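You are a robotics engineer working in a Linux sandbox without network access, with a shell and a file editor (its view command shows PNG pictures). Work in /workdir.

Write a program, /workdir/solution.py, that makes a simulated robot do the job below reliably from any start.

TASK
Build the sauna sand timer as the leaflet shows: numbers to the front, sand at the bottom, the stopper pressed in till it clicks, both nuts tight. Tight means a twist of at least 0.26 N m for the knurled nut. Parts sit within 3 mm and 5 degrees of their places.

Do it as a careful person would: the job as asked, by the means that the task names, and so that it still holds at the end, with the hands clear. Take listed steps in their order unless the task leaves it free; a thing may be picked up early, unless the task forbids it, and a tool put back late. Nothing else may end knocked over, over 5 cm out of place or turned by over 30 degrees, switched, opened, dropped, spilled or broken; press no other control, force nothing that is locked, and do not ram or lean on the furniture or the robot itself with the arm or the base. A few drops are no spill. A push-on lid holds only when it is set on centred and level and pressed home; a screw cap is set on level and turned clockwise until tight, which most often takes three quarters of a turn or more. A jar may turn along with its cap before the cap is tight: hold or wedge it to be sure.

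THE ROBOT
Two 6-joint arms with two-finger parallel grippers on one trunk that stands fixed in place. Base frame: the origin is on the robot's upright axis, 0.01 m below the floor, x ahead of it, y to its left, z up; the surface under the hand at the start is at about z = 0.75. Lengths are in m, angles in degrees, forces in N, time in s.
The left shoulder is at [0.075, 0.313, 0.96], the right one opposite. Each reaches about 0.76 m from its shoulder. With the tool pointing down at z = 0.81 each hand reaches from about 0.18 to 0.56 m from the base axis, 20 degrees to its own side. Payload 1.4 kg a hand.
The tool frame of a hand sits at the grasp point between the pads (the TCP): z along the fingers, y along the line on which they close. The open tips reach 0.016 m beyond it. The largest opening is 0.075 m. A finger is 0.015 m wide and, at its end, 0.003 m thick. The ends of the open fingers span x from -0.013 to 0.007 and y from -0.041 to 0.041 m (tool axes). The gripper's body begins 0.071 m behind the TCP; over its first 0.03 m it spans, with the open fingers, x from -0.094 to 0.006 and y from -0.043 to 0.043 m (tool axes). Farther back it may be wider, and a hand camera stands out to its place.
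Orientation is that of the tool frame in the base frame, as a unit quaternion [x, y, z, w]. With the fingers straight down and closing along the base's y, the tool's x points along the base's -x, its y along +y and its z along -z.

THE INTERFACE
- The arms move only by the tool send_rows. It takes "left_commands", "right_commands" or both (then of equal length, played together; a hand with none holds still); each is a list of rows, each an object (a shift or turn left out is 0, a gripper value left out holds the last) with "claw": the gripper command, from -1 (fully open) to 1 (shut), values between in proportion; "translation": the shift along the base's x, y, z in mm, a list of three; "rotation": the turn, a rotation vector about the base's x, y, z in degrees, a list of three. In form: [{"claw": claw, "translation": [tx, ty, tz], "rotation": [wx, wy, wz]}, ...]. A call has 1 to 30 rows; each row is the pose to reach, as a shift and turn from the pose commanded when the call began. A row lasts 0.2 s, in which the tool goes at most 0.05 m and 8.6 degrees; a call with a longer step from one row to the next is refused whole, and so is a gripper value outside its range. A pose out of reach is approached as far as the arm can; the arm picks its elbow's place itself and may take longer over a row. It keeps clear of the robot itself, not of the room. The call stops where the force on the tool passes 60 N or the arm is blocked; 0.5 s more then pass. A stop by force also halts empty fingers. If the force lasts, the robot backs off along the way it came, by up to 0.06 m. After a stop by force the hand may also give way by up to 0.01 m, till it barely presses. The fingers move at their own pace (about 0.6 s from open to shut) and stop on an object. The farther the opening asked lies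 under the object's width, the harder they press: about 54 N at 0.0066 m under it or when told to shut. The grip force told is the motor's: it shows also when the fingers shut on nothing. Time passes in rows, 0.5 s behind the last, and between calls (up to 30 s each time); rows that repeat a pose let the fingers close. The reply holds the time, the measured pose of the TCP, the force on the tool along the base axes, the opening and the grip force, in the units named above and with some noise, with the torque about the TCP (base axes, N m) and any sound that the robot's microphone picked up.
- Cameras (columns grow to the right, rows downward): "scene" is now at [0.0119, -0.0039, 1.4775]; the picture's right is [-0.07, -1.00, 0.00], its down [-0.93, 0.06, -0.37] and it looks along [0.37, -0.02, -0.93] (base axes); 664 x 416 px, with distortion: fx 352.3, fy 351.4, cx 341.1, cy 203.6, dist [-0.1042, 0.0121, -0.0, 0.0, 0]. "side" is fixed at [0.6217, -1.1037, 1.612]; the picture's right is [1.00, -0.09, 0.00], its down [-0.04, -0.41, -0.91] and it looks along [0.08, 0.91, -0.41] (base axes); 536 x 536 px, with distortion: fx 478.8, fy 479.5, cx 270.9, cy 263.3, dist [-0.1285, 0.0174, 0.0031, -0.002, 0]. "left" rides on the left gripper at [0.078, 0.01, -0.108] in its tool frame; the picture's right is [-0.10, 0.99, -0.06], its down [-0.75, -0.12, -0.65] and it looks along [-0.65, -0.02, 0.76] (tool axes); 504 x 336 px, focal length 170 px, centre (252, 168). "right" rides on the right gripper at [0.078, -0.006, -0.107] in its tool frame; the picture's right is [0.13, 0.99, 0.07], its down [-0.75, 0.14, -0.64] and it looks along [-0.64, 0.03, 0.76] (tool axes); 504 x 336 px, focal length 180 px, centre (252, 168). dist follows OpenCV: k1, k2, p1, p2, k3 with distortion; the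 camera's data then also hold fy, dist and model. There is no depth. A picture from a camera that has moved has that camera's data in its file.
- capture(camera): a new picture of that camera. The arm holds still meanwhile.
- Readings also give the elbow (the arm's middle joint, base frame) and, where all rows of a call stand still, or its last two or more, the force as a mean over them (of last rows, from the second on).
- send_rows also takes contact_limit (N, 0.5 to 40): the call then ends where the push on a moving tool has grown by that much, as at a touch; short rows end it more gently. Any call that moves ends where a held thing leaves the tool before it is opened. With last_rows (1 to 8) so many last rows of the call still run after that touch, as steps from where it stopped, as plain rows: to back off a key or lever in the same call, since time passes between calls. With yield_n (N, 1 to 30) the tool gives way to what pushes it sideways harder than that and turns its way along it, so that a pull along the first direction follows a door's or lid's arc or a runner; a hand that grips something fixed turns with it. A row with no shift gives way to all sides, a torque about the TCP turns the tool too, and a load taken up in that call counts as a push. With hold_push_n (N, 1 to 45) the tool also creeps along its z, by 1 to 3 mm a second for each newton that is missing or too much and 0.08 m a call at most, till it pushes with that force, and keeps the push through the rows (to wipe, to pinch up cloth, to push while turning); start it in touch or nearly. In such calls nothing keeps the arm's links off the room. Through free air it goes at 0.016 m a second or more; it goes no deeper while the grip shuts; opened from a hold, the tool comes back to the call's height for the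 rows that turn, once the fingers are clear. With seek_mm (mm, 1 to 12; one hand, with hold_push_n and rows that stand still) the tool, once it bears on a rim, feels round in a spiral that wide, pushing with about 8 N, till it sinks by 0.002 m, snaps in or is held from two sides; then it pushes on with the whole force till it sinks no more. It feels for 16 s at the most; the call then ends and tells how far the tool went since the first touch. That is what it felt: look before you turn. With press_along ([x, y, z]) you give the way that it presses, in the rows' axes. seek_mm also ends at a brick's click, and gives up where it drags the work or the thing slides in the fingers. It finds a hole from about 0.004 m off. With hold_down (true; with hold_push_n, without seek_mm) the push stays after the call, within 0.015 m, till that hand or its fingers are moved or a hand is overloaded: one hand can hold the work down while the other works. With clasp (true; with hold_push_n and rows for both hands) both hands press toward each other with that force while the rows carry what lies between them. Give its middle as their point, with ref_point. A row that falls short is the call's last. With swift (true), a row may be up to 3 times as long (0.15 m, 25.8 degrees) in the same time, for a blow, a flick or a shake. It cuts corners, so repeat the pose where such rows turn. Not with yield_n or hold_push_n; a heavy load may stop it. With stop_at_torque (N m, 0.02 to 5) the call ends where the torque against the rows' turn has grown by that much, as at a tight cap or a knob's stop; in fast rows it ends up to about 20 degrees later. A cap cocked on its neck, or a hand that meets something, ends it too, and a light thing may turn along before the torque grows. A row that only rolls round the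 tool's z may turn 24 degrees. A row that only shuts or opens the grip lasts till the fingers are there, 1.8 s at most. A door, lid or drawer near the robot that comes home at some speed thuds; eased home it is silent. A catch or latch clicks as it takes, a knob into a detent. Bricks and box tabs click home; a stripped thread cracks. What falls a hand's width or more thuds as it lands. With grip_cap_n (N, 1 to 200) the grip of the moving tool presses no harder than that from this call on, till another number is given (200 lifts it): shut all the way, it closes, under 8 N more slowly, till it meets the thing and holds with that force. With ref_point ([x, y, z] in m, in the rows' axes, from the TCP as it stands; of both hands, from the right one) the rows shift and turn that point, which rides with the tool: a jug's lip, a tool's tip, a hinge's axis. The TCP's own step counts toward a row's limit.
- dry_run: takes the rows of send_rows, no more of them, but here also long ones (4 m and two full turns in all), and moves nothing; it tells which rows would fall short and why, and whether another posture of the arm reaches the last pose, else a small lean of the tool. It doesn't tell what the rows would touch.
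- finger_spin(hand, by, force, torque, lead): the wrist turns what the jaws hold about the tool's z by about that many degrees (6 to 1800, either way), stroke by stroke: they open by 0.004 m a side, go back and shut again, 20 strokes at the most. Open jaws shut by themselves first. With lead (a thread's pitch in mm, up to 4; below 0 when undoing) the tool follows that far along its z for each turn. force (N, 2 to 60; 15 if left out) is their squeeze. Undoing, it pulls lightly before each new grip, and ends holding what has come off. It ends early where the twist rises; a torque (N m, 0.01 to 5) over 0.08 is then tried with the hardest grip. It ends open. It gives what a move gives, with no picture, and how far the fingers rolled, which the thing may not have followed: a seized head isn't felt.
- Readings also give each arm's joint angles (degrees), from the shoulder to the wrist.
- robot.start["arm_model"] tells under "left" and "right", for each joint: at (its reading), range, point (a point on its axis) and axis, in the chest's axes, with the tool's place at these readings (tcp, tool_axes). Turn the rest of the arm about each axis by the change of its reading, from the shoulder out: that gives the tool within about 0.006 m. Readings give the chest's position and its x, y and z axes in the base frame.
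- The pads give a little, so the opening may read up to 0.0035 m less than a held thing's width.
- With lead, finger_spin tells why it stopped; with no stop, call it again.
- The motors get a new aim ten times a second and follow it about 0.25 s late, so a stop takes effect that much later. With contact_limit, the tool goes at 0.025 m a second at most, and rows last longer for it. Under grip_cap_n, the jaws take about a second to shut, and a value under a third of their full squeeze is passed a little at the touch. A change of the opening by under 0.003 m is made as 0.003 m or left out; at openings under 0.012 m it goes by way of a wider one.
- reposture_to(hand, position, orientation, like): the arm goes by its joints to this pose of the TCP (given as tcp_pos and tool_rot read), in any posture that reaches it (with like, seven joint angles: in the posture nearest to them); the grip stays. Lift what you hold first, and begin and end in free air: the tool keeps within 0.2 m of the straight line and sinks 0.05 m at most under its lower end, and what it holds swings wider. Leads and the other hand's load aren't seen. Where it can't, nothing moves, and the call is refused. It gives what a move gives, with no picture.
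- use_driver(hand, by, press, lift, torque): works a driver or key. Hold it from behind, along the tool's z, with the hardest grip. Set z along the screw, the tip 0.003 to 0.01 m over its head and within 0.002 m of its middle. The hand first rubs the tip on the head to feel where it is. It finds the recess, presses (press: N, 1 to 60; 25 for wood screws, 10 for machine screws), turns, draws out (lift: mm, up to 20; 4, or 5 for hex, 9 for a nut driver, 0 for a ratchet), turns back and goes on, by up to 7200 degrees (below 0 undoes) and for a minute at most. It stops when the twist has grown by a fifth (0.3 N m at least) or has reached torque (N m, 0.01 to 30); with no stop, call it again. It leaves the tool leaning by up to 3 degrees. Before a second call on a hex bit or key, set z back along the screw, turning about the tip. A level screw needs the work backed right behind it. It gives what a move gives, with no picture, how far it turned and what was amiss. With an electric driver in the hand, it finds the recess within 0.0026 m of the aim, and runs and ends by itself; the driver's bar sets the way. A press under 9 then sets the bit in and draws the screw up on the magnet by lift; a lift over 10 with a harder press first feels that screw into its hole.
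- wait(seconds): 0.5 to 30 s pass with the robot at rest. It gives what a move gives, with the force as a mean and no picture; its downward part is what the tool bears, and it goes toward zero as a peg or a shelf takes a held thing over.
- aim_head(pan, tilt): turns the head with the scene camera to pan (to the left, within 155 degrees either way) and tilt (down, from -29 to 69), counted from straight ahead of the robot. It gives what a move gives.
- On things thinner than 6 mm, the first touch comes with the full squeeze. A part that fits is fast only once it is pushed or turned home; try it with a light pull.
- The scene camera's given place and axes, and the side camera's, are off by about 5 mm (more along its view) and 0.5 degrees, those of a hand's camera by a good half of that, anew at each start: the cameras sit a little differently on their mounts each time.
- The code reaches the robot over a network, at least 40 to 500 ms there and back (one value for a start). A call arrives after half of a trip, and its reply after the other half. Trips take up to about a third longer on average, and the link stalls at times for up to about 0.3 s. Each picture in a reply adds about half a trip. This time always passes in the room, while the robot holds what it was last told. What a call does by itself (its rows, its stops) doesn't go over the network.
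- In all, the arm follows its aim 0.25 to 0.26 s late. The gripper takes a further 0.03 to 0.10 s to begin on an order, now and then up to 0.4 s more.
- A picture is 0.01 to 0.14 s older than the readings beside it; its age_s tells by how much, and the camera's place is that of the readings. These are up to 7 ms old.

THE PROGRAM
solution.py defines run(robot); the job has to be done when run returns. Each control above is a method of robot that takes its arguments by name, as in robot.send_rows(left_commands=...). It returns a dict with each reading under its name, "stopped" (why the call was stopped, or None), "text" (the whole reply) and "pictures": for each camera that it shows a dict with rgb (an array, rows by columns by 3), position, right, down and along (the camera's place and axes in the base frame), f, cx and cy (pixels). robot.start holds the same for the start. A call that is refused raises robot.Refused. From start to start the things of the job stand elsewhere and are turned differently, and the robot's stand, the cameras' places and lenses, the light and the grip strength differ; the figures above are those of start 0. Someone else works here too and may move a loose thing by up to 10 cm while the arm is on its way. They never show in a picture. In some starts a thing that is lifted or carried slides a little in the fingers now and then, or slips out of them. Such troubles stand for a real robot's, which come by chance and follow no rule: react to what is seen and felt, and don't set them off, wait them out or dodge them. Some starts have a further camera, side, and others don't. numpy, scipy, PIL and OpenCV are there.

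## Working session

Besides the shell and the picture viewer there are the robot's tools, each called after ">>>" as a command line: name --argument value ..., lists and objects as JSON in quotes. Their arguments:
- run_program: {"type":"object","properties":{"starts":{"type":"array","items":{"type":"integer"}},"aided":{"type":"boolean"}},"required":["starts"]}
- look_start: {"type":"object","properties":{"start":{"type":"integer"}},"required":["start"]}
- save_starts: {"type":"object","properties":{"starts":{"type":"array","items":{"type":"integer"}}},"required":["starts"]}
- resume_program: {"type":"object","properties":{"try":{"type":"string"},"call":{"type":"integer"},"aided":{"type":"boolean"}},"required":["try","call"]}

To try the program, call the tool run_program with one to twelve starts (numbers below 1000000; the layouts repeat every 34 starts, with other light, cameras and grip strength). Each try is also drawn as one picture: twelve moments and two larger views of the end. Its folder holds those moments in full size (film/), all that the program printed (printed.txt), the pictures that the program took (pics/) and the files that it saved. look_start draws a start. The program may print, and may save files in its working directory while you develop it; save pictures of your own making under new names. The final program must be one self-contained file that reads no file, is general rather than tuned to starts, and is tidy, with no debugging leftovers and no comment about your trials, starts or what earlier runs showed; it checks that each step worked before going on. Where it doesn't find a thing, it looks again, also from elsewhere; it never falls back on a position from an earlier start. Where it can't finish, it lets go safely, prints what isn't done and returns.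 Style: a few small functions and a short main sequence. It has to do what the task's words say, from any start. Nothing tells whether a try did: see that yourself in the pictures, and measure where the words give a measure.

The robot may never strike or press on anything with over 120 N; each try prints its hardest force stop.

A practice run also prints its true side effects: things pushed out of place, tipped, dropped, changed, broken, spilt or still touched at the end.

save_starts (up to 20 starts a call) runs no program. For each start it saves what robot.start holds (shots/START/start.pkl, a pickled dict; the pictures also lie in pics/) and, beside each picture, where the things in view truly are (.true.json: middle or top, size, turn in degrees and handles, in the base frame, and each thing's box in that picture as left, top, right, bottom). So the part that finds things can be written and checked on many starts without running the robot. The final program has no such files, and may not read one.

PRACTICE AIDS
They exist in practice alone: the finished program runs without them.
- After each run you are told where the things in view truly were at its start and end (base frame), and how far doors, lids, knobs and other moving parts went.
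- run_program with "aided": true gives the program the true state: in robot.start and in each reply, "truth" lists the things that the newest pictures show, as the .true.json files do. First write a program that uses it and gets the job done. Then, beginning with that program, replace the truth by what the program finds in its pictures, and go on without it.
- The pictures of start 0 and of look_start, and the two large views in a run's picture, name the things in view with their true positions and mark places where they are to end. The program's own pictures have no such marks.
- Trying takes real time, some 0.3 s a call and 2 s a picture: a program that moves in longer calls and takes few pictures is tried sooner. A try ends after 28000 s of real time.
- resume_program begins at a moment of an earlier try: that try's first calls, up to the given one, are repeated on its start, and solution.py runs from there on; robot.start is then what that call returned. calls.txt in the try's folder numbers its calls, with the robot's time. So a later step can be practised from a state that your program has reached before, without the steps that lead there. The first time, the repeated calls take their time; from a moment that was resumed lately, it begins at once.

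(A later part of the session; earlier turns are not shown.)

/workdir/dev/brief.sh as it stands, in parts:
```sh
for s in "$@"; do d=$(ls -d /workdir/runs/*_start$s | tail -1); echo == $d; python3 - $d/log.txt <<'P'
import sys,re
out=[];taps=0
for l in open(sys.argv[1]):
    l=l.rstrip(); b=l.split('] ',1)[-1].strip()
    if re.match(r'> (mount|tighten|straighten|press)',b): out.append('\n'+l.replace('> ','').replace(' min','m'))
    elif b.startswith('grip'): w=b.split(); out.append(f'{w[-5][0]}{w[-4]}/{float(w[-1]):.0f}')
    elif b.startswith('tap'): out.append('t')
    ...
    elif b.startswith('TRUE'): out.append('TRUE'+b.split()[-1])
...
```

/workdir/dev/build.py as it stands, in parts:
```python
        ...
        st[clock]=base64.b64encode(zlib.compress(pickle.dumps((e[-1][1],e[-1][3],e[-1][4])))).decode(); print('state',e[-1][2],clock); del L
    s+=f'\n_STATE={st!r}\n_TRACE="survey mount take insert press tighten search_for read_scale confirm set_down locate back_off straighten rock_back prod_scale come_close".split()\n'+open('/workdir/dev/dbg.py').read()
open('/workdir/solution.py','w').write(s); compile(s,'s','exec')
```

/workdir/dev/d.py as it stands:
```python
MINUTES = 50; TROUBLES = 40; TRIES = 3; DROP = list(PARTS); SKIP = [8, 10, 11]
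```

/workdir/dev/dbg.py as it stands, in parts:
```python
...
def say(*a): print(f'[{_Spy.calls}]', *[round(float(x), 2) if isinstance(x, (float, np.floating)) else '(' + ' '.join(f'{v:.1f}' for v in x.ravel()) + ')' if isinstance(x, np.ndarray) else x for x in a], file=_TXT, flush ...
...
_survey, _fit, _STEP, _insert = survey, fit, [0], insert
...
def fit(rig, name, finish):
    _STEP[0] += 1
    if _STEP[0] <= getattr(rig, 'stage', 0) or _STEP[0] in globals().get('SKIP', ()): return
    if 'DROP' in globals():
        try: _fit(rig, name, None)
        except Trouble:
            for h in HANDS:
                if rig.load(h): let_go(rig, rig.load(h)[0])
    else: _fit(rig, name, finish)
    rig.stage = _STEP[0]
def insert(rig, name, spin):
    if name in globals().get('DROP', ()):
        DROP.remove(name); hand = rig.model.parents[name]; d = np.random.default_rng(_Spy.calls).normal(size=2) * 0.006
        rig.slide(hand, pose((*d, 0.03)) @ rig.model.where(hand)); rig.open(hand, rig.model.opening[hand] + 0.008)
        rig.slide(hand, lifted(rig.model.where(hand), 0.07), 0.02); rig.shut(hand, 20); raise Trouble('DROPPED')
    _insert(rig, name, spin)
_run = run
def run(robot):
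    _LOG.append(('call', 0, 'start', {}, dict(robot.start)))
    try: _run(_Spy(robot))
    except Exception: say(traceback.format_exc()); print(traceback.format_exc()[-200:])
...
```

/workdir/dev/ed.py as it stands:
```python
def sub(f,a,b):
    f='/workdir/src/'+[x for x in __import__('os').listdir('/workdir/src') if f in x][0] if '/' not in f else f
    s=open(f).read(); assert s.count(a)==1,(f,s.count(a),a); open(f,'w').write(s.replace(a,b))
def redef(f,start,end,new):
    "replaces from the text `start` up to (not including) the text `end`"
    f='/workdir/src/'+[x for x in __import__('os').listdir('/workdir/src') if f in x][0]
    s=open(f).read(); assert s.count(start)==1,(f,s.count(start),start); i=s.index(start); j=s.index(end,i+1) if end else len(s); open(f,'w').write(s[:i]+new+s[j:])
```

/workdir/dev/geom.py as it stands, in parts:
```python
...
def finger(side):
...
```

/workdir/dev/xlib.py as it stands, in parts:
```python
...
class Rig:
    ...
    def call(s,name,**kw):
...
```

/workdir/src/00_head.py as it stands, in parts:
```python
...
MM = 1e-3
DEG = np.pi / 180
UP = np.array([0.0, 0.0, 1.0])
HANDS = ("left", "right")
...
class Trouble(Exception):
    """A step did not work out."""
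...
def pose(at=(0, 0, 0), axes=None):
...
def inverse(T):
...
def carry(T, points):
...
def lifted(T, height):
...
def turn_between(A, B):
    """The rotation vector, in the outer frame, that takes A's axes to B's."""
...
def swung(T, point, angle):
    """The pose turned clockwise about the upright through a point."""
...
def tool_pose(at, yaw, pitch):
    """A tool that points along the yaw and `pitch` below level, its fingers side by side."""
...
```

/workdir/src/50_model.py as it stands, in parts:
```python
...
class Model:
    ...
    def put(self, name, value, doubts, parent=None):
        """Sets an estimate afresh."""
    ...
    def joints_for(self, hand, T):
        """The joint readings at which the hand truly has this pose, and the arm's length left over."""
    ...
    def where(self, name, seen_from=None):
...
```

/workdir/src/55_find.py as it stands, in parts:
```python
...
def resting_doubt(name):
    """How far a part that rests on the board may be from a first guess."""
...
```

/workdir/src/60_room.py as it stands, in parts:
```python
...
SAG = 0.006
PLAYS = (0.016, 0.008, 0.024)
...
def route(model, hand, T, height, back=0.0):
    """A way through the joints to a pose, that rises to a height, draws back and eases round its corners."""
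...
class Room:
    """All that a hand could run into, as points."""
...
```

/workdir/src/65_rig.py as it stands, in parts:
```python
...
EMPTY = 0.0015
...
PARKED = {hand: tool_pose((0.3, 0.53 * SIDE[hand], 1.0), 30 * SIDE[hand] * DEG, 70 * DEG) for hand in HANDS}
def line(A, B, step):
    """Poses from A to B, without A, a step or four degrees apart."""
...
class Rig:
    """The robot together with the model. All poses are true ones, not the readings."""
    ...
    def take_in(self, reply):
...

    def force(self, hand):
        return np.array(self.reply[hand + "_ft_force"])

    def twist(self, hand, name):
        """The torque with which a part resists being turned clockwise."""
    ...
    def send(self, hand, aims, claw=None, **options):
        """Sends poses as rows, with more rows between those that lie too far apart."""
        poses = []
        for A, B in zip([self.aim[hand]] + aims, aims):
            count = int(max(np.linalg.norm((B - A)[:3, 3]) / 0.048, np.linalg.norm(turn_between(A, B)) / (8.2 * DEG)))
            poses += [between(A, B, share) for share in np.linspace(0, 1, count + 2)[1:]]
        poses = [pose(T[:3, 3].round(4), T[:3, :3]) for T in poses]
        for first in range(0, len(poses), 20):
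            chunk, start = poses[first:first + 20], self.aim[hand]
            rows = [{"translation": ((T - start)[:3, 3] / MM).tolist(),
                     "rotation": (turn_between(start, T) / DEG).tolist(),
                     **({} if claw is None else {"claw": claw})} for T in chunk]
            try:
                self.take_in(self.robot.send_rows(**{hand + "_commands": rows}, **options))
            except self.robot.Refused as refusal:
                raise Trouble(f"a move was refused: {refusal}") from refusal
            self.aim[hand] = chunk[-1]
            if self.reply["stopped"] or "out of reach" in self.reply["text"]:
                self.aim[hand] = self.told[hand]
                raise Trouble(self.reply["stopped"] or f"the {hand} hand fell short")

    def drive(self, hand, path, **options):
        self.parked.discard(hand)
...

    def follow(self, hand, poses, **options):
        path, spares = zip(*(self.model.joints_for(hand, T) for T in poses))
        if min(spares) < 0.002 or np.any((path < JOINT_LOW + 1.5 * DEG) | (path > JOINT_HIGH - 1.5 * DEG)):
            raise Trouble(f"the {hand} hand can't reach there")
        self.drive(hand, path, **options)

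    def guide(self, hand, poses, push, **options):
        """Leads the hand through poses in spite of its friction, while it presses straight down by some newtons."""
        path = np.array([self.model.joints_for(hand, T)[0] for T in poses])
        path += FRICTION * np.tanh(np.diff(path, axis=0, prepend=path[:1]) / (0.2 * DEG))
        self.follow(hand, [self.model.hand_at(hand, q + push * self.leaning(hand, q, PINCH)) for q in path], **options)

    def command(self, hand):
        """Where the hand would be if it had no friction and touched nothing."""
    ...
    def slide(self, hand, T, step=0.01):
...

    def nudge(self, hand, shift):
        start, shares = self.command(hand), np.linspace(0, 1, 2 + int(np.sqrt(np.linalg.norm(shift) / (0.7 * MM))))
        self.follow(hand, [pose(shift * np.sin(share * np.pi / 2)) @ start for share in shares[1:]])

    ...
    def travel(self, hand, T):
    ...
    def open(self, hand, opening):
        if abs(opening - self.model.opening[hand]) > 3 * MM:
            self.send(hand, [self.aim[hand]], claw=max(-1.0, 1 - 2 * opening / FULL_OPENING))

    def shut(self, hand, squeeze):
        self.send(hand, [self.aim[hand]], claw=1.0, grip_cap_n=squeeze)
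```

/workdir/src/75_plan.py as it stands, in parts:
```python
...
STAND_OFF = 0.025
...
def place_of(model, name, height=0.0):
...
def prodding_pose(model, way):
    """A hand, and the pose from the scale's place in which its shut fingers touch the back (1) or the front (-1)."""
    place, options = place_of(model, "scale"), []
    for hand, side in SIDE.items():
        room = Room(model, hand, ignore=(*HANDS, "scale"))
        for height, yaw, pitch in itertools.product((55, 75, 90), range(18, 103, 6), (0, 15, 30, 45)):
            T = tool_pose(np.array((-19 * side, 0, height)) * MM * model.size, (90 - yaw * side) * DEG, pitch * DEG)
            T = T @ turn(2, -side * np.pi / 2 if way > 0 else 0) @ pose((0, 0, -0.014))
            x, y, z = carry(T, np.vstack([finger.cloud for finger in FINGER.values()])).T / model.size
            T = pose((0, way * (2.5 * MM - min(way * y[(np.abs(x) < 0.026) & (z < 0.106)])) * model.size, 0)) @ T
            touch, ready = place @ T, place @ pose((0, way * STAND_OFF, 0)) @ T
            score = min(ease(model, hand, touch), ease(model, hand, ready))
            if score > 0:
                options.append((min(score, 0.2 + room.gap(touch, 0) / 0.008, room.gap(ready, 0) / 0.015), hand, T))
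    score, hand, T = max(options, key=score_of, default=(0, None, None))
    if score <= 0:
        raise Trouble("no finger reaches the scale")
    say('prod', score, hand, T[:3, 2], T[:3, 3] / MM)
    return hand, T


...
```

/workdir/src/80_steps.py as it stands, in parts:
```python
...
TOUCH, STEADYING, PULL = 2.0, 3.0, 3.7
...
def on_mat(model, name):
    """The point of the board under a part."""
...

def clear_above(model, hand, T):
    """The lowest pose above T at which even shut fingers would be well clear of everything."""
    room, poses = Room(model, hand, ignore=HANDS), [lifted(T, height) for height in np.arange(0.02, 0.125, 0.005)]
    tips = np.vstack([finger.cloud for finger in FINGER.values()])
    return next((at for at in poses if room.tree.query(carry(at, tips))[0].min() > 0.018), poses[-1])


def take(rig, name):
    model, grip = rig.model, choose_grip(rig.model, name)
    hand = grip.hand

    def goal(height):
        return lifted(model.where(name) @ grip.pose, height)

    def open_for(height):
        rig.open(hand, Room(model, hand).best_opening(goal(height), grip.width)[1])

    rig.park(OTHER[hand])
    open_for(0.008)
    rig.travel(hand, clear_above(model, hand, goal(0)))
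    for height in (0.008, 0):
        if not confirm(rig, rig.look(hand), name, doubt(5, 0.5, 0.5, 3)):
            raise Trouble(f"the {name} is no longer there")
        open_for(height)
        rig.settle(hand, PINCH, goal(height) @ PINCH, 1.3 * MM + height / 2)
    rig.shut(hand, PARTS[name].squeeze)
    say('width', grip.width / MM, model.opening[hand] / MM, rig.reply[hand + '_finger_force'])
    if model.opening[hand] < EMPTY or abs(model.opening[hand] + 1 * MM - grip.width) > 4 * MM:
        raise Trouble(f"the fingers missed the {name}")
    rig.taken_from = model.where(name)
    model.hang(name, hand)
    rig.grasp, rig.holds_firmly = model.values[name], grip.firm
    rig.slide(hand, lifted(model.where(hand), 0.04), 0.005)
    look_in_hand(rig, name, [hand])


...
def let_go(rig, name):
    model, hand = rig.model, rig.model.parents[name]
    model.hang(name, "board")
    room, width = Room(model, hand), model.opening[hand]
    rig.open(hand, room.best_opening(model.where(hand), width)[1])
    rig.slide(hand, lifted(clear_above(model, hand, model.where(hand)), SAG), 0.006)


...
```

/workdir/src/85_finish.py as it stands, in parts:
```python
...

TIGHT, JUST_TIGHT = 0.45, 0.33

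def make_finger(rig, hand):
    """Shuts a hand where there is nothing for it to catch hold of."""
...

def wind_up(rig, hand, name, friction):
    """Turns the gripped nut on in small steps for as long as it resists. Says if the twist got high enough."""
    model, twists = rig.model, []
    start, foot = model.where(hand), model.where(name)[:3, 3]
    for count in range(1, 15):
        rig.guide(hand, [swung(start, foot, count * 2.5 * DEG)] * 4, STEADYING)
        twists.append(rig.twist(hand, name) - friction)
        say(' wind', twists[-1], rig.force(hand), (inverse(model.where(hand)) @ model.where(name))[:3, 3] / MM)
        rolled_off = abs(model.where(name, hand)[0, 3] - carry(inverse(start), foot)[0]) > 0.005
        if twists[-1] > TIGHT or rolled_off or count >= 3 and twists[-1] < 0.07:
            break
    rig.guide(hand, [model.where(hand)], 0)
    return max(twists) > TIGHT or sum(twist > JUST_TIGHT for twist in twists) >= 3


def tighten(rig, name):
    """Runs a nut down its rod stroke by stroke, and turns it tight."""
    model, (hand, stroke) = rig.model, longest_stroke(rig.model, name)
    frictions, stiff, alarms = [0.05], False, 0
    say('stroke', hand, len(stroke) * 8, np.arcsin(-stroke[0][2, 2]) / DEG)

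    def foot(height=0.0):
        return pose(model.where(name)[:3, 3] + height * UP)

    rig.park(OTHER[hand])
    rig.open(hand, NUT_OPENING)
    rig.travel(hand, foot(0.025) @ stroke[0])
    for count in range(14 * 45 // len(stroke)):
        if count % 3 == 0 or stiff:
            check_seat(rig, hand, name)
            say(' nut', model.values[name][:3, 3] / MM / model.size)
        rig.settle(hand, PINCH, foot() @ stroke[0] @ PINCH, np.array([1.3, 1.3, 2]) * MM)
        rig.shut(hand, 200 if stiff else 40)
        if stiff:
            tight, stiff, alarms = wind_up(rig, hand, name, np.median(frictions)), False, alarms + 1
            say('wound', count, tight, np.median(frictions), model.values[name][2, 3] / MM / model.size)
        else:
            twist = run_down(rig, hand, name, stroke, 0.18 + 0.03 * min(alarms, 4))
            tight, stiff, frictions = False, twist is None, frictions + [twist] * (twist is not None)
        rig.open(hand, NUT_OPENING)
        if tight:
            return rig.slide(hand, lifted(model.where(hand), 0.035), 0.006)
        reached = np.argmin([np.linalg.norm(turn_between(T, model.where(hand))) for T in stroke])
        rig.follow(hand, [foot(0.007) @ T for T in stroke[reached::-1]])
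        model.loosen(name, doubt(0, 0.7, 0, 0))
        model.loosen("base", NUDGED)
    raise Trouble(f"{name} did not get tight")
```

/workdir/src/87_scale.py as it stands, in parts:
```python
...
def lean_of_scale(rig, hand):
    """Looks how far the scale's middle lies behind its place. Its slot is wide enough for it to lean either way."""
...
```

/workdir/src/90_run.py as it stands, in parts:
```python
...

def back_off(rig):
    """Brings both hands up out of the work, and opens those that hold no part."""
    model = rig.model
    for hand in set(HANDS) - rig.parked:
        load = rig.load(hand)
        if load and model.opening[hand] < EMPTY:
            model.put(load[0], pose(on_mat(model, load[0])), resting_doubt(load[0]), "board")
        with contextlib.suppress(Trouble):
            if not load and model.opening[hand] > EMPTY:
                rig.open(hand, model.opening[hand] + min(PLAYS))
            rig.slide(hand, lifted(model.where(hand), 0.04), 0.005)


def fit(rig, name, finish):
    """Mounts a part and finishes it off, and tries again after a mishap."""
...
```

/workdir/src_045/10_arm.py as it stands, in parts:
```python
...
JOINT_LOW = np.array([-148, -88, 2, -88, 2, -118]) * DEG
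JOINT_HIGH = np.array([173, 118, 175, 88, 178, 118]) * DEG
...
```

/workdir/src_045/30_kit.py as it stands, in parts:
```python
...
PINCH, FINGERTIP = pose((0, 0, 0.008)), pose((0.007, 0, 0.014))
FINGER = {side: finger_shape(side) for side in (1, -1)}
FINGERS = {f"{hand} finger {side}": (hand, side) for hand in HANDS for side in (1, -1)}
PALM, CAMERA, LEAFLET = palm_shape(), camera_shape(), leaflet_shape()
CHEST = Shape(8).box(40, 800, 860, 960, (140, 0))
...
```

View /workdir/pics/b.png

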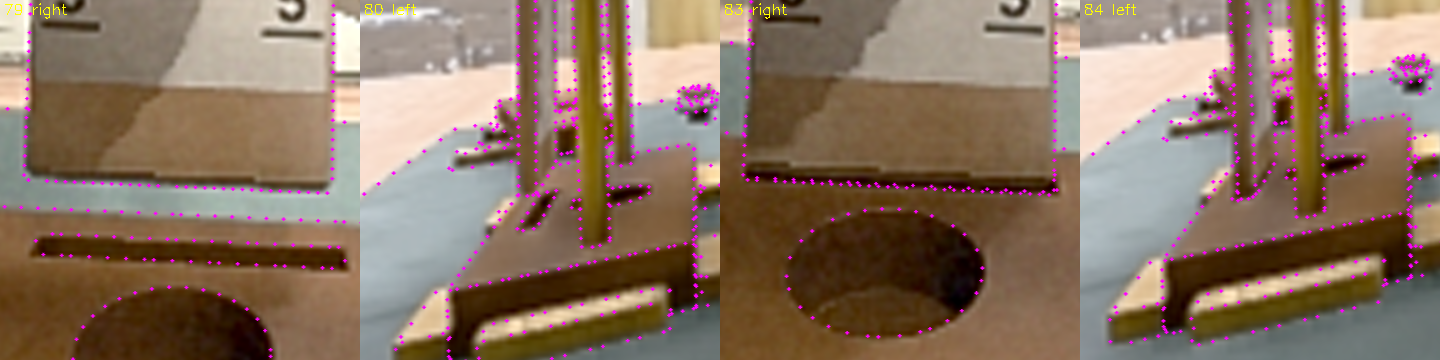

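```bash
cd /workdir/dev; export OMP_NUM_THREADS=1 OPENBLAS_NUM_THREADS=1
cat > /tmp/e1.py <<'E'
from ed import *
sub('rig','''            try:
                self.take_in(self.robot.send_rows(**{hand + "_commands": rows}, **options))
            except self.robot.Refused as refusal:
                raise Trouble(f"a move was refused: {refusal}") from refusal
            self.aim[hand] = chunk[-1]
            if self.reply["stopped"] or "out of reach" in self.reply["text"]:
                self.aim[hand] = self.told[hand]
                raise Trouble(self.reply["stopped"] or f"the {hand} hand fell short")
''','''            self.call(self.robot.send_rows, **{hand + "_commands": rows}, **options)
            self.aim[hand] = chunk[-1]
            if self.reply["stopped"]:
                self.aim[hand] = self.told[hand]
                raise Trouble(self.reply["stopped"])
            if "out of reach" in self.reply["text"]:
                self.stay(hand)
                raise Trouble(f"the {hand} hand fell short")

    def stay(self, hand):
        """Tells a hand to be where it is, so that rows count from a known pose again."""
        self.aim[hand] = self.told[hand]
        self.call(self.robot.reposture_to, hand=hand, position=self.reply[hand + "_tcp_pos"],
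                  orientation=self.reply[hand + "_tool_rot"], like=self.reply[hand + "_joint angles"])
''')
sub('rig','''    def force(self, hand):''','''    def call(self, control, **arguments):
        try:
            self.take_in(control(**arguments))
        except self.robot.Refused as refusal:
            raise Trouble(f"a move was refused: {refusal}") from refusal

    def force(self, hand):''')
sub('rig','self.send(hand, [self.aim[hand]], claw=max','self.send(hand, [self.told[hand]], claw=max')
sub('rig','self.send(hand, [self.aim[hand]], claw=1.0','self.send(hand, [self.told[hand]], claw=1.0')
redef('90_run','def back_off','def fit','''def back_off(rig):
    """Brings both hands up out of the work, opens those that hold no part, and notes a part that was lost."""
    model = rig.model
    for hand in set(HANDS) - rig.parked:
        load = rig.load(hand)
        with contextlib.suppress(Trouble):
            if not load and model.opening[hand] > EMPTY:
                rig.open(hand, model.opening[hand] + min(PLAYS))
            rig.rise(hand, 0.04)
        if load and model.opening[hand] < EMPTY:
            model.put(load[0], pose(on_mat(model, load[0])), resting_doubt(load[0]), "board")


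''')
sub('rig','''    def nudge(self''','''    def rise(self, hand, height):
        """Goes straight up by so much, or as far as the arm reaches."""
        way = line(self.command(hand), lifted(self.model.where(hand), height), 0.005)
        self.follow(hand, list(itertools.takewhile(lambda T: self.reaches(hand, T), way)))

    def nudge(self''')
redef('rig','    def follow(','    def guide(','''    def reaches(self, hand, T):
        joints, spare = self.model.joints_for(hand, T)
        return spare > 0.002 and np.minimum(joints - JOINT_LOW, JOINT_HIGH - joints).min() > 1.5 * DEG

    def follow(self, hand, poses, **options):
        if not all(self.reaches(hand, T) for T in poses):
            raise Trouble(f"the {hand} hand can't reach there")
        self.drive(hand, [self.model.joints_for(hand, T)[0] for T in poses], **options)

''')
sub('steps','''    rig.grasp, rig.holds_firmly = model.values[name], grip.firm
    rig.slide(hand, lifted(model.where(hand), 0.04), 0.005)
''','''    if name == "crossbar" and not grip.firm:
        model.values[name] = squared_up(model.values[name])
    rig.grasp, rig.holds_firmly = model.values[name], grip.firm
    rig.rise(hand, 0.04)
''')
sub('steps','''def take(rig, name):''','''def squared_up(held):
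    """A wall that is pinched aslant swings square with the pads."""
    across = held[:3, 1] * np.sign(held[1, 1])
    return PINCH @ pose(axes=Rotation.align_vectors([(0, 1, 0)], [across])[0].as_matrix()) @ inverse(PINCH) @ held


def take(rig, name):''')
sub('steps','''    rig.slide(hand, lifted(clear_above(model, hand, model.where(hand)), SAG), 0.006)''','''    rig.rise(hand, clear_height(model, hand, model.where(hand)) + SAG)''')
redef('steps','def clear_above','def squared_up','''def clear_height(model, hand, T):
    """How far above T even shut fingers would be well clear of everything."""
    room, tips = Room(model, hand, ignore=HANDS), carry(T, FINGER_CLOUD)
    return next((h for h in np.arange(0.02, 0.12, 0.005) if room.tree.query(tips + h * UP)[0].min() > 0.018), 0.12)


''')
sub('steps','rig.travel(hand, clear_above(model, hand, goal(0)))','rig.travel(hand, goal(clear_height(model, hand, goal(0))))')
sub('kit','''PALM, CAMERA, LEAFLET =''','''FINGER_CLOUD = np.vstack([finger.cloud for finger in FINGER.values()])
PALM, CAMERA, LEAFLET =''')
sub('plan','carry(T, np.vstack([finger.cloud for finger in FINGER.values()]))','carry(T, FINGER_CLOUD)')
sub('finish','return rig.slide(hand, lifted(model.where(hand), 0.035), 0.006)','return rig.rise(hand, 0.035)')
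redef('finish','def wind_up','def tighten','''def wind_up(rig, hand, name, friction):
    """Turns the gripped nut on in small steps till it is well tight or the pads slip. Gives the twist that it bore."""
    model, twists, borne = rig.model, [0.0, 0.0], 0.0
    start, foot = model.where(hand), model.where(name)[:3, 3]
    for count in range(1, 15):
        rig.guide(hand, [swung(start, foot, count * 2.5 * DEG)] * 4, STEADYING)
        twists.append(rig.twist(hand, name) - friction)
        say(' wind', twists[-1], rig.force(hand), (inverse(model.where(hand)) @ model.where(name))[:3, 3] / MM)
        recent = np.mean(twists[-3:])
        borne = max(borne, recent)
        rolled_off = abs(model.where(name, hand)[0, 3] - carry(inverse(start), foot)[0]) > 0.005
        if borne > TIGHT + MARGINS[0] or recent < 0.8 * borne or rolled_off or count >= 4 and recent < 0.07:
            break
    return borne


''')
sub('finish','TIGHT, JUST_TIGHT = 0.45, 0.33','''TIGHT = 0.26
# By how much a nut's twist has to pass that. Each time that the pads slip on it, less will do.
MARGINS = (0.12, 0.06, 0.03, 0.0)''')
sub('finish','frictions, stiff, alarms = [0.05], False, 0','frictions, stiff, windings = [0.05], False, []')
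sub('finish','''            tight, stiff, alarms = wind_up(rig, hand, name, np.median(frictions)), False, alarms + 1
            say('wound', count, tight, np.median(frictions), model.values[name][2, 3] / MM / model.size)
''','''            margin = np.take(MARGINS, sum(borne > TIGHT / 2 for borne in windings), mode="clip")
            windings.append(wind_up(rig, hand, name, np.median(frictions)))
            tight, stiff = windings[-1] > TIGHT + margin, windings[-1] > TIGHT / 2
            say('wound', count, tight, windings[-1], np.median(frictions), model.values[name][2, 3] / MM / model.size)
''')
sub('finish','min(alarms, 4)','min(len(windings), 4)')
E
PYTHONPATH=. python /tmp/e1.py
cat > x6.py <<'E'
def run(robot):
    rig = Rig(robot); h = 'right'
    def rep(t): print(t, (rig.told[h] - rig.aim[h])[:3, 3] / MM, turn_between(rig.aim[h], rig.told[h]) / DEG, rig.reply['clock'], rig.reply[h + '_joint angles'])
    rig.drive(h, route(rig.model, h, PARKED[h], 1.0)); rep('parked')
    T = tool_pose((0.6, -0.4, 1.0), 0, 40 * DEG); rig.drive(h, route(rig.model, h, T, 1.0)); rep('out')
    try: rig.send(h, [pose((0.3, 0, 0)) @ rig.aim[h]])
    except Trouble as e: print(e)
    rep('after'); rig.drive(h, route(rig.model, h, T, 1.0)); rep('back')
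    rig.drive(h, route(rig.model, h, PARKED[h], 1.0)); rep('parked'); rig.stay(h); rep('stay')
    for i in range(3): rig.open(h, 0.04); rep('open'); rig.open(h, 0.07); print(rig.told[h][:3, 3] / MM)
E
python build.py x6.py
```

```text
(no output)
```

>>> run_program --starts '[40]' --aided true

```text
start 40: the program ran to its end; ended at 22 s after 13 calls; force stops 0; side effects: none; picture: runs/049_start40/film.png
truly, at the start (base frame, m): minute scale middle [0.544, 0.273, 0.807], turned 99.0 degrees; sand glass middle [0.584, 0.154, 0.814], turned 118.0 degrees; spindle middle [0.451, 0.231, 0.804], turned 66.0 degrees; spindle middle [0.479, 0.116, 0.804], turned 63.0 degrees; timer crossbar middle [0.645, -0.241, 0.772], turned 116.0 degrees; timer washer middle [0.574, -0.255, 0.767], turned 90.0 degrees; timer washer middle [0.585, -0.317, 0.767], turned 93.0 degrees; rubber stopper middle [0.513, -0.213, 0.768], turned -174.0 degrees; knurled nut middle [0.505, -0.261, 0.766], turned -86.0 degrees; knurled nut middle [0.523, -0.312, 0.766], turned -79.0 degrees; sand timer kit board middle [0.533, -0.035, 0.766], turned -80.0 degrees; timer base middle [0.564, -0.03, 0.826], turned -80.0 degrees
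truly, at the end (base frame, m): minute scale middle [0.544, 0.273, 0.807], turned 99.0 degrees; sand glass middle [0.584, 0.154, 0.814], turned 118.0 degrees; spindle middle [0.451, 0.231, 0.804], turned 66.0 degrees; spindle middle [0.479, 0.116, 0.804], turned 63.0 degrees; timer crossbar middle [0.645, -0.241, 0.772], turned 116.0 degrees; timer washer middle [0.574, -0.255, 0.767], turned 90.0 degrees; timer washer middle [0.585, -0.317, 0.767], turned 93.0 degrees; rubber stopper middle [0.513, -0.213, 0.768], turned -174.0 degrees; knurled nut middle [0.505, -0.261, 0.766], turned -86.0 degrees; knurled nut middle [0.523, -0.312, 0.766], turned -79.0 degrees
parked [ 0.9  1.1 -2. ] [ 0.36  0.9  -0.04] 3.4 [-43.6, 6.0, 0.0, 94.7, 61.4, 86.2, -13.2]
out [-5.5 -2.4  1.4] [-0.52  0.59 -0.41] 6.8 [-13.0, 28.0, 0.0, 77.5, 26.7, 80.9, -8.8]
the right hand fell short
after [0.  1.1 4.2] [-0.15 -0.51  0.06] 8.9 [-10.8, 61.9, 0.0, 16.7, 51.4, 81.9, -7.4]
back [ 0.7  2.  -7.6] [ 0.3   1.04 -0.19] 11.3 [-12.3, 29.8, 0.0, 76.5, 26.3, 80.7, -8.0]
parked [ 4.4 -0.3 -1.1] [ 0.04 -0.56  0.19] 14.8 [-43.9, 5.6, 0.0, 95.1, 60.1, 85.4, -13.2]
stay [ 0.7  0.2 -0.2] [-0.02  0.01  0.11] 15.6 [-43.8, 5.7, 0.0, 95.0, 60.1, 85.4, -13.2]
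open [0.1 0.1 0. ] [ 0.11 -0.03  0.02] 16.4 [-43.8, 5.7, 0.0, 95.0, 60.1, 85.4, -13.2]
[ 305.4 -530.6  994.9]
open [0. 0. 0.] [-0.  0. -0.] 18.7 [-43.8, 5.7, 0.0, 95.0, 60.1, 85.4, -13.2]
[ 305.4 -530.6  994.9]
open [0. 0. 0.] [ 0.  0. -0.] 20.8 [-43.8, 5.7, 0.0, 95.0, 60.1, 85.4, -13.2]
[ 305.4 -530.6  994.9]
```

```bash
cd /workdir/dev; export OMP_NUM_THREADS=1 OPENBLAS_NUM_THREADS=1
cat > /tmp/e1.py <<'E'
from ed import *
sub('finish','recent < 0.8 * borne','recent < borne - 0.05')
sub('/workdir/dev/dbg.py','rig.slide(hand, pose((*d, 0.03)) @ rig.model.where(hand))','rig.rise(hand, 0.06)')
sub('/workdir/dev/dbg.py',"rig.slide(hand, lifted(rig.model.where(hand), 0.07), 0.02); rig.shut(hand, 20); raise","rig.rise(hand, 0.07); rig.shut(hand, 20); raise")
sub('/workdir/dev/dbg.py','''    rig.stage = _STEP[0]
''','''    rig.stage = _STEP[0]
    if _STEP[0] == 11 and globals().get('FORWARD'):
        say('FORWARD test'); hand, touch = prodding_pose(rig.model, 1); make_finger(rig, hand)
        goal = lambda d: place_of(rig.model, 'scale') @ pose((0, d, 0)) @ touch
        rig.travel(hand, goal(STAND_OFF))
        for d in (12, 4, 0, -2, -4, -6, -7):
            if lean_of_scale(rig, hand) < -2.5 * MM: break
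            rig.nudge(hand, 0.8 * (goal(d * MM) - rig.model.where(hand))[:3, 3])
        rig.slide(hand, pose((goal(STAND_OFF) - goal(0))[:3, 3]) @ rig.command(hand), 0.004)
        _fit(rig, name, finish)
''')
E
PYTHONPATH=. python /tmp/e1.py; echo 'MINUTES = 60; TROUBLES = 40; TRIES = 4; DROP = list(PARTS)[:6] + ["nut 1"]; SKIP = [7, 8, 10]; FORWARD = True' > d.py; python build.py d.py
```

```text
(no output)
```

>>> run_program --starts '[50,53]' --aided true

```text
start 50: the program ran to its end; ended at 1931 s after 732 calls; force stops 0; side effects: none; picture: runs/050_start50/film.png
truly, at the start (base frame, m): minute scale middle [0.579, 0.16, 0.798], turned 77.0 degrees; sand glass middle [0.552, 0.054, 0.803], turned -47.0 degrees; spindle middle [0.458, 0.165, 0.793], turned 65.0 degrees; spindle middle [0.421, 0.11, 0.793], turned 15.0 degrees; timer crossbar middle [0.452, -0.375, 0.758], turned 50.0 degrees; timer washer middle [0.368, -0.338, 0.754], turned 63.0 degrees; timer washer middle [0.351, -0.406, 0.754], turned 85.0 degrees; rubber stopper middle [0.33, -0.218, 0.755], turned -19.0 degrees; knurled nut middle [0.265, -0.314, 0.752], turned -122.0 degrees; knurled nut middle [0.325, -0.35, 0.752], turned -100.0 degrees; timer base middle [0.454, -0.116, 0.816], turned -103.0 degrees; sand timer kit board middle [0.422, -0.108, 0.752], turned -103.0 degrees; timer leaflet middle [0.715, -0.264, 0.864], turned -104.0 degrees
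truly, at the end (base frame, m): minute scale middle [0.342, 0.157, 0.746], turned 90.0 degrees; sand glass middle [0.552, 0.054, 0.803], turned -47.0 degrees; spindle middle [0.463, -0.06, 0.813], turned 24.0 degrees; spindle middle [0.437, -0.168, 0.813], turned -11.0 degrees; timer crossbar middle [0.45, -0.114, 0.869], turned 77.0 degrees; timer washer middle [0.368, -0.338, 0.754], turned 63.0 degrees; timer washer middle [0.351, -0.406, 0.754], turned 85.0 degrees; rubber stopper middle [0.45, -0.114, 0.881], turned -33.0 degrees; knurled nut middle [0.17, -0.322, 0.744], turned 145.0 degrees; knurled nut middle [0.325, -0.35, 0.752], turned -100.0 degrees
Scale: DROPPED.
Scale: the scale has slipped out.
Scale: no hand can take the scale to its place.
Scale: no hand can take the scale to its place.
Glass: the fingers missed the glass.
Glass: the fingers missed the glass.
Glass: no hand can take the glass to its place.
Glass: the glass is no longer there.
Spindle 1: DROPPED.
Spindle 2: DROPPED.
Crossbar: DROPPED.
Stopper: DROPPED.
Stopper: the fingers missed the stopper.
Nut 1: DROPPED.
Nut 1: the nut 1 is no longer there.
Nut 1: the nut 1 is no longer there.
Nut 1: the right hand has no clear way.
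Scale: the scale is no longer there.
Scale: no hand can take the scale to its place.
Scale: no hand can take the scale to its place.
Scale: no hand can take the scale to its place.
Stopped: the scale can't be seen in its slot. Not done: scale

start 53: the program ran to its end; ended at 2066 s after 829 calls; force stops 0; side effects: none; picture: runs/050_start53/film.png
truly, at the start (base frame, m): minute scale middle [0.565, 0.389, 0.798], turned 88.0 degrees; sand glass middle [0.545, 0.298, 0.805], turned 86.0 degrees; spindle middle [0.426, 0.394, 0.795], turned -68.0 degrees; spindle middle [0.393, 0.276, 0.795], turned -39.0 degrees; timer crossbar middle [0.557, -0.135, 0.761], turned 93.0 degrees; timer washer middle [0.451, -0.123, 0.756], turned -113.0 degrees; timer washer middle [0.451, -0.192, 0.756], turned -77.0 degrees; rubber stopper middle [0.431, -0.02, 0.758], turned 18.0 degrees; knurled nut middle [0.37, -0.113, 0.755], turned -7.0 degrees; knurled nut middle [0.359, -0.192, 0.755], turned -38.0 degrees
truly, at the end (base frame, m): minute scale middle [0.423, 0.27, 0.749], turned -30.0 degrees; sand glass middle [0.484, 0.111, 0.811], turned 79.0 degrees; spindle middle [0.485, 0.167, 0.815], turned 97.0 degrees; spindle middle [0.483, 0.057, 0.815], turned 82.0 degrees; timer crossbar middle [0.483, 0.112, 0.871], turned 89.0 degrees; timer washer middle [0.451, -0.123, 0.756], turned -113.0 degrees; timer washer middle [0.452, -0.192, 0.756], turned -77.0 degrees; rubber stopper middle [0.486, 0.113, 0.887], turned 70.0 degrees; knurled nut middle [0.37, -0.113, 0.755], turned -7.0 degrees; knurled nut middle [0.485, 0.167, 0.899], turned 11.0 degrees
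Scale: DROPPED.
Scale: the scale did not stay standing.
Scale: no hand can take the scale to its place.
Scale: no hand can take the scale to its place.
Glass: DROPPED.
Spindle 1: the fingers missed the spindle 1.
Spindle 1: DROPPED.
Spindle 2: DROPPED.
Crossbar: DROPPED.
Crossbar: the crossbar has slipped out.
Stopper: DROPPED.
Nut 1: DROPPED.
Scale: no hand can take the scale to its place.
Scale: no hand can take the scale to its place.
Scale: no hand can take the scale to its place.
Scale: no hand can take the scale to its place.
Stopped: the scale can't be seen in its slot. Not done: scale
```

```bash
cd /workdir/dev; sh brief.sh 50 53 | sed 's/\[[0-9]*\] ! mount [^[]*//g' | cut -c1-420
```

```text
== /workdir/runs/050_start50

[16] mount scale 0.5m [24] marks 1.0 0.02 0.1 l0.28/50 [36] > set_down scale [56] marks 1.0 0.36 0.53 r0.81/18 
[74] mount scale 2.7m [82] ! insert scale the scale has slipped out 
[85] mount scale 3.0m [90] > search_for scale SH(10.3 3.1 -0.0) [104] marks 1.0 0.02 -0.02 [104] ! take scale no hand can take the scale to its place 
[105] mount scale 4.4m [109] > search_for scale SH(4.2 9.1 1.2) [121] marks 1.0 0.01 0.02 [121] ! take scale no hand can take the scale to its place 
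[122] mount glass 5.8m [126] missing scale 0.15 l0.99/50 [137] ! take glass the fingers missed the glass 
[139] mount glass 6.4m [143] missing scale 0.19 [143] > search_for glass r0.9/26 SH(-3.2 -6.9 0.1) [205] ! take glass the fingers missed the glass 
[207] mount glass 9.3m [211] missing scale 0.21 [211] > search_for glass [221] ! take glass no hand can take the glass to its place 
[221] mount glass 10.3m [223] > search_for glass r0.92/34 [235] ! take glass the glass is no longer there 
[237] mount spindle 1 11.1m r0.99/50 
[260] mount spindle 1 11.7m [264] > search_for spindle 1 r1.0/50 t True (56.3 -3.3 19.9) (0.1 -0.0) 
[314] mount spindle 2 13.9m l0.97/50 
[336] mount spindle 2 14.6m [339] > search_for spindle 2 l0.39/10 t [377] STUCK 114.28 (-0.8 2.1 4.3) [382] STUCK 110.77 (1.1 -0.6 0.6) [387] STUCK 114.23 (0.4 0.2 0.3) True (-56.2 -3.4 20.1) (0.2 -0.1) 
[403] mount crossbar 17.8m r0.96/66 
[425] mount crossbar 18.5m [428] > search_for crossbar r0.96/66 t True (-0.2 -2.6 120.1) (-0.0 -0.0) 
[471] mount stopper 20.1m r1.0/66 
[494] mount stopper 20.8m [497] > search_for stopper r0.98/66 [514] ! take stopper the fingers missed the stopper 
[516] mount stopper 21.4m [519] > search_for stopper r0.99/66 t True (-0.4 -2.8 127.4) (-1.1 0.2) 
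[557] mount nut 1 22.8m r0.96/66 [578] TEXT ['heard: thud'] 
[581] mount nut 1 23.4m [584] > search_for nut 1 r0.18/-40 [597] ! take nut 1 the nut 1 is no longer there 
[599] mount nut 1 24.3m [603] > search_for nut 1 l0.28/-30 [638] ! take nut 1 the nut 1 is no longer there 
[640] mount nut 1 26.4m [644] > search_for nut 1 r0.01/10 [657] ! take nut 1 the right hand has no clear way 
[657] mount scale 27.6m [659] missing nut 1 0.22 [663] ! read_scale the scale is no longer there 
[665] mount scale 27.8m [669] > search_for scale [679] missing nut 1 0.22 [682] marks 1.0 0.02 -0.0 [682] ! take scale no hand can take the scale to its place 
[684] mount scale 29.4m [687] > search_for scale [699] missing nut 1 0.2 [702] marks 1.0 0.02 0.02 [702] ! take scale no hand can take the scale to its place 
[704] mount scale 31.0m [707] > search_for scale [719] missing nut 1 0.18 [722] marks 1.0 0.02 -0.01 [722] ! take scale no hand can take the scale to its place [732] cpu 469
== /workdir/runs/050_start53

[16] mount scale 0.5m [23] marks 1.0 0.02 -0.0 l0.28/58 SH(-7.7 -0.4 7.5) [35] > set_down scale [55] marks 1.0 0.27 0.3 r0.77/10 SH(-1.6 0.1 1.7) 
[75] mount scale 2.6m [79] > search_for scale [87] missing spindle 1 0.09 [90] marks 1.0 0.1 -0.27 l0.25/30 [103] > set_down scale [116] ! set_down scale the scale did not stay standing 
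[118] mount scale 5.2m [121] > search_for scale [130] missing spindle 1 0.15 [133] marks 1.0 0.1 0.24 [133] ! take scale no hand can take the scale to its place 
[135] mount scale 6.6m [138] > search_for scale [146] missing spindle 1 0.14 [149] marks 1.0 0.11 0.24 [149] ! take scale no hand can take the scale to its place 
[151] mount glass 7.9m [154] missing spindle 1 0.13 l0.99/50 
[173] mount glass 8.6m [176] > search_for glass [186] missing spindle 1 0.12 l0.25/-40 [200] > set_down glass [217] missing spindle 1 0.13 l0.43/10 t True (0.6 -2.1 7.9) (0.1 0.8) 
[255] mount spindle 1 12.6m [261] > search_for spindle 1 l0.31/-0 [281] ! take spindle 1 the fingers missed the spindle 1 
[283] mount spindle 1 13.9m [287] > search_for spindle 1 l0.31/-0 [308] > set_down spindle 1 l0.89/34 
[343] mount spindle 1 16.9m [347] > search_for spindle 1 l0.89/34 t True (56.2 -3.3 20.2) (-0.2 0.1) 
[396] mount spindle 2 19.1m l1.0/50 
[417] mount spindle 2 19.6m [420] > search_for spindle 2 l0.31/-0 [443] > set_down spindle 2 l0.89/34 t True (-55.3 -3.1 20.2) (-0.2 0.1) 
[499] mount crossbar 23.2m r0.68/55 
[524] mount crossbar 23.9m [524] > set_down crossbar [528] ! set_down crossbar the crossbar has slipped out 
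[529] mount crossbar 24.3m [533] > search_for crossbar r0.69/55 t True (-0.4 -2.8 120.2) (0.1 -0.0) 
[607] mount stopper 27.8m l1.0/66 
[631] mount stopper 28.7m [635] > search_for stopper l0.99/66 t True (0.1 -2.2 130.2) (0.3 -0.7) 
[675] mount nut 1 30.3m l0.92/54 
[701] mount nut 1 31.3m [705] > search_for nut 1 l0.96/60 t True (-55.6 -3.1 146.3) (0.0 -0.1) 
[753] mount scale 33.8m [762] marks 1.0 0.12 0.23 [762] ! take scale no hand can take the scale to its place 
[764] mount scale 34.5m [767] > search_for scale [779] marks 1.0 0.1 0.2 [779] ! take scale no hand can take the scale to its place 
[781] mount scale 35.9m [785] > search_for scale [797] marks 1.0 0.1 0.21 [797] ! take scale no hand can take the scale to its place 
[799] mount scale 37.3m [803] > search_for scale [815] marks 1.0 0.11 0.21 [815] ! take scale no hand can take the scale to its place [829] cpu 528
```

```bash
cd /workdir; ls; ls dev src; wc -l src/*.py; ls runs | tail -8
```

```text
dev
old
pics
runs
shots
solution.py
src
src_045
start0
summ.py
summ2.py
dev:
a5.py
a5b.py
brief.sh
build.py
c.py
cal.py
cal2.py
cmp.py
d.py
dbg.py
e1.py
ed.py
err.py
fing.py
fing2.py
gaps.py
geom.py
jerr.py
jerr2.py
jl.py
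jq.py
kin.py
kp.py
lib.py
m1.py
m1c.py
m2.py
m3.py
m4.py
mont.py
par.json
path.py
pnp.py
q.py
reach.py
rect.py
sfm.py
show.py
slim.py
t1.py
t2.py
t3.py
t4.py
t5.py
t6.py
t7.py
t_bar.py
t_board.py
t_cb.py
t_cb2.py
t_cb3.py
t_cb4.py
t_conf.py
t_face.py
t_find.py
t_lie.py
t_loc.py
t_plan.py
t_prod.py
tr.py
u.py
x1.py
x2.py
x3.py
x4.py
x5.py
x6.py
xlib.py
zoom.py

src:
00_head.py
10_arm.py
20_shape.py
30_kit.py
40_picture.py
50_model.py
55_find.py
60_room.py
65_rig.py
70_survey.py
75_plan.py
80_steps.py
85_finish.py
87_scale.py
90_run.py
   105 src/00_head.py
    50 src/10_arm.py
   112 src/20_shape.py
    97 src/30_kit.py
    87 src/40_picture.py
   297 src/50_model.py
   191 src/55_find.py
   123 src/60_room.py
   188 src/65_rig.py
    55 src/70_survey.py
   269 src/75_plan.py
   332 src/80_steps.py
   118 src/85_finish.py
    80 src/87_scale.py
    59 src/90_run.py
  2163 total
048_start80
049_start40
050_start50
050_start53
a_1
a_28
b_1
b_28
```

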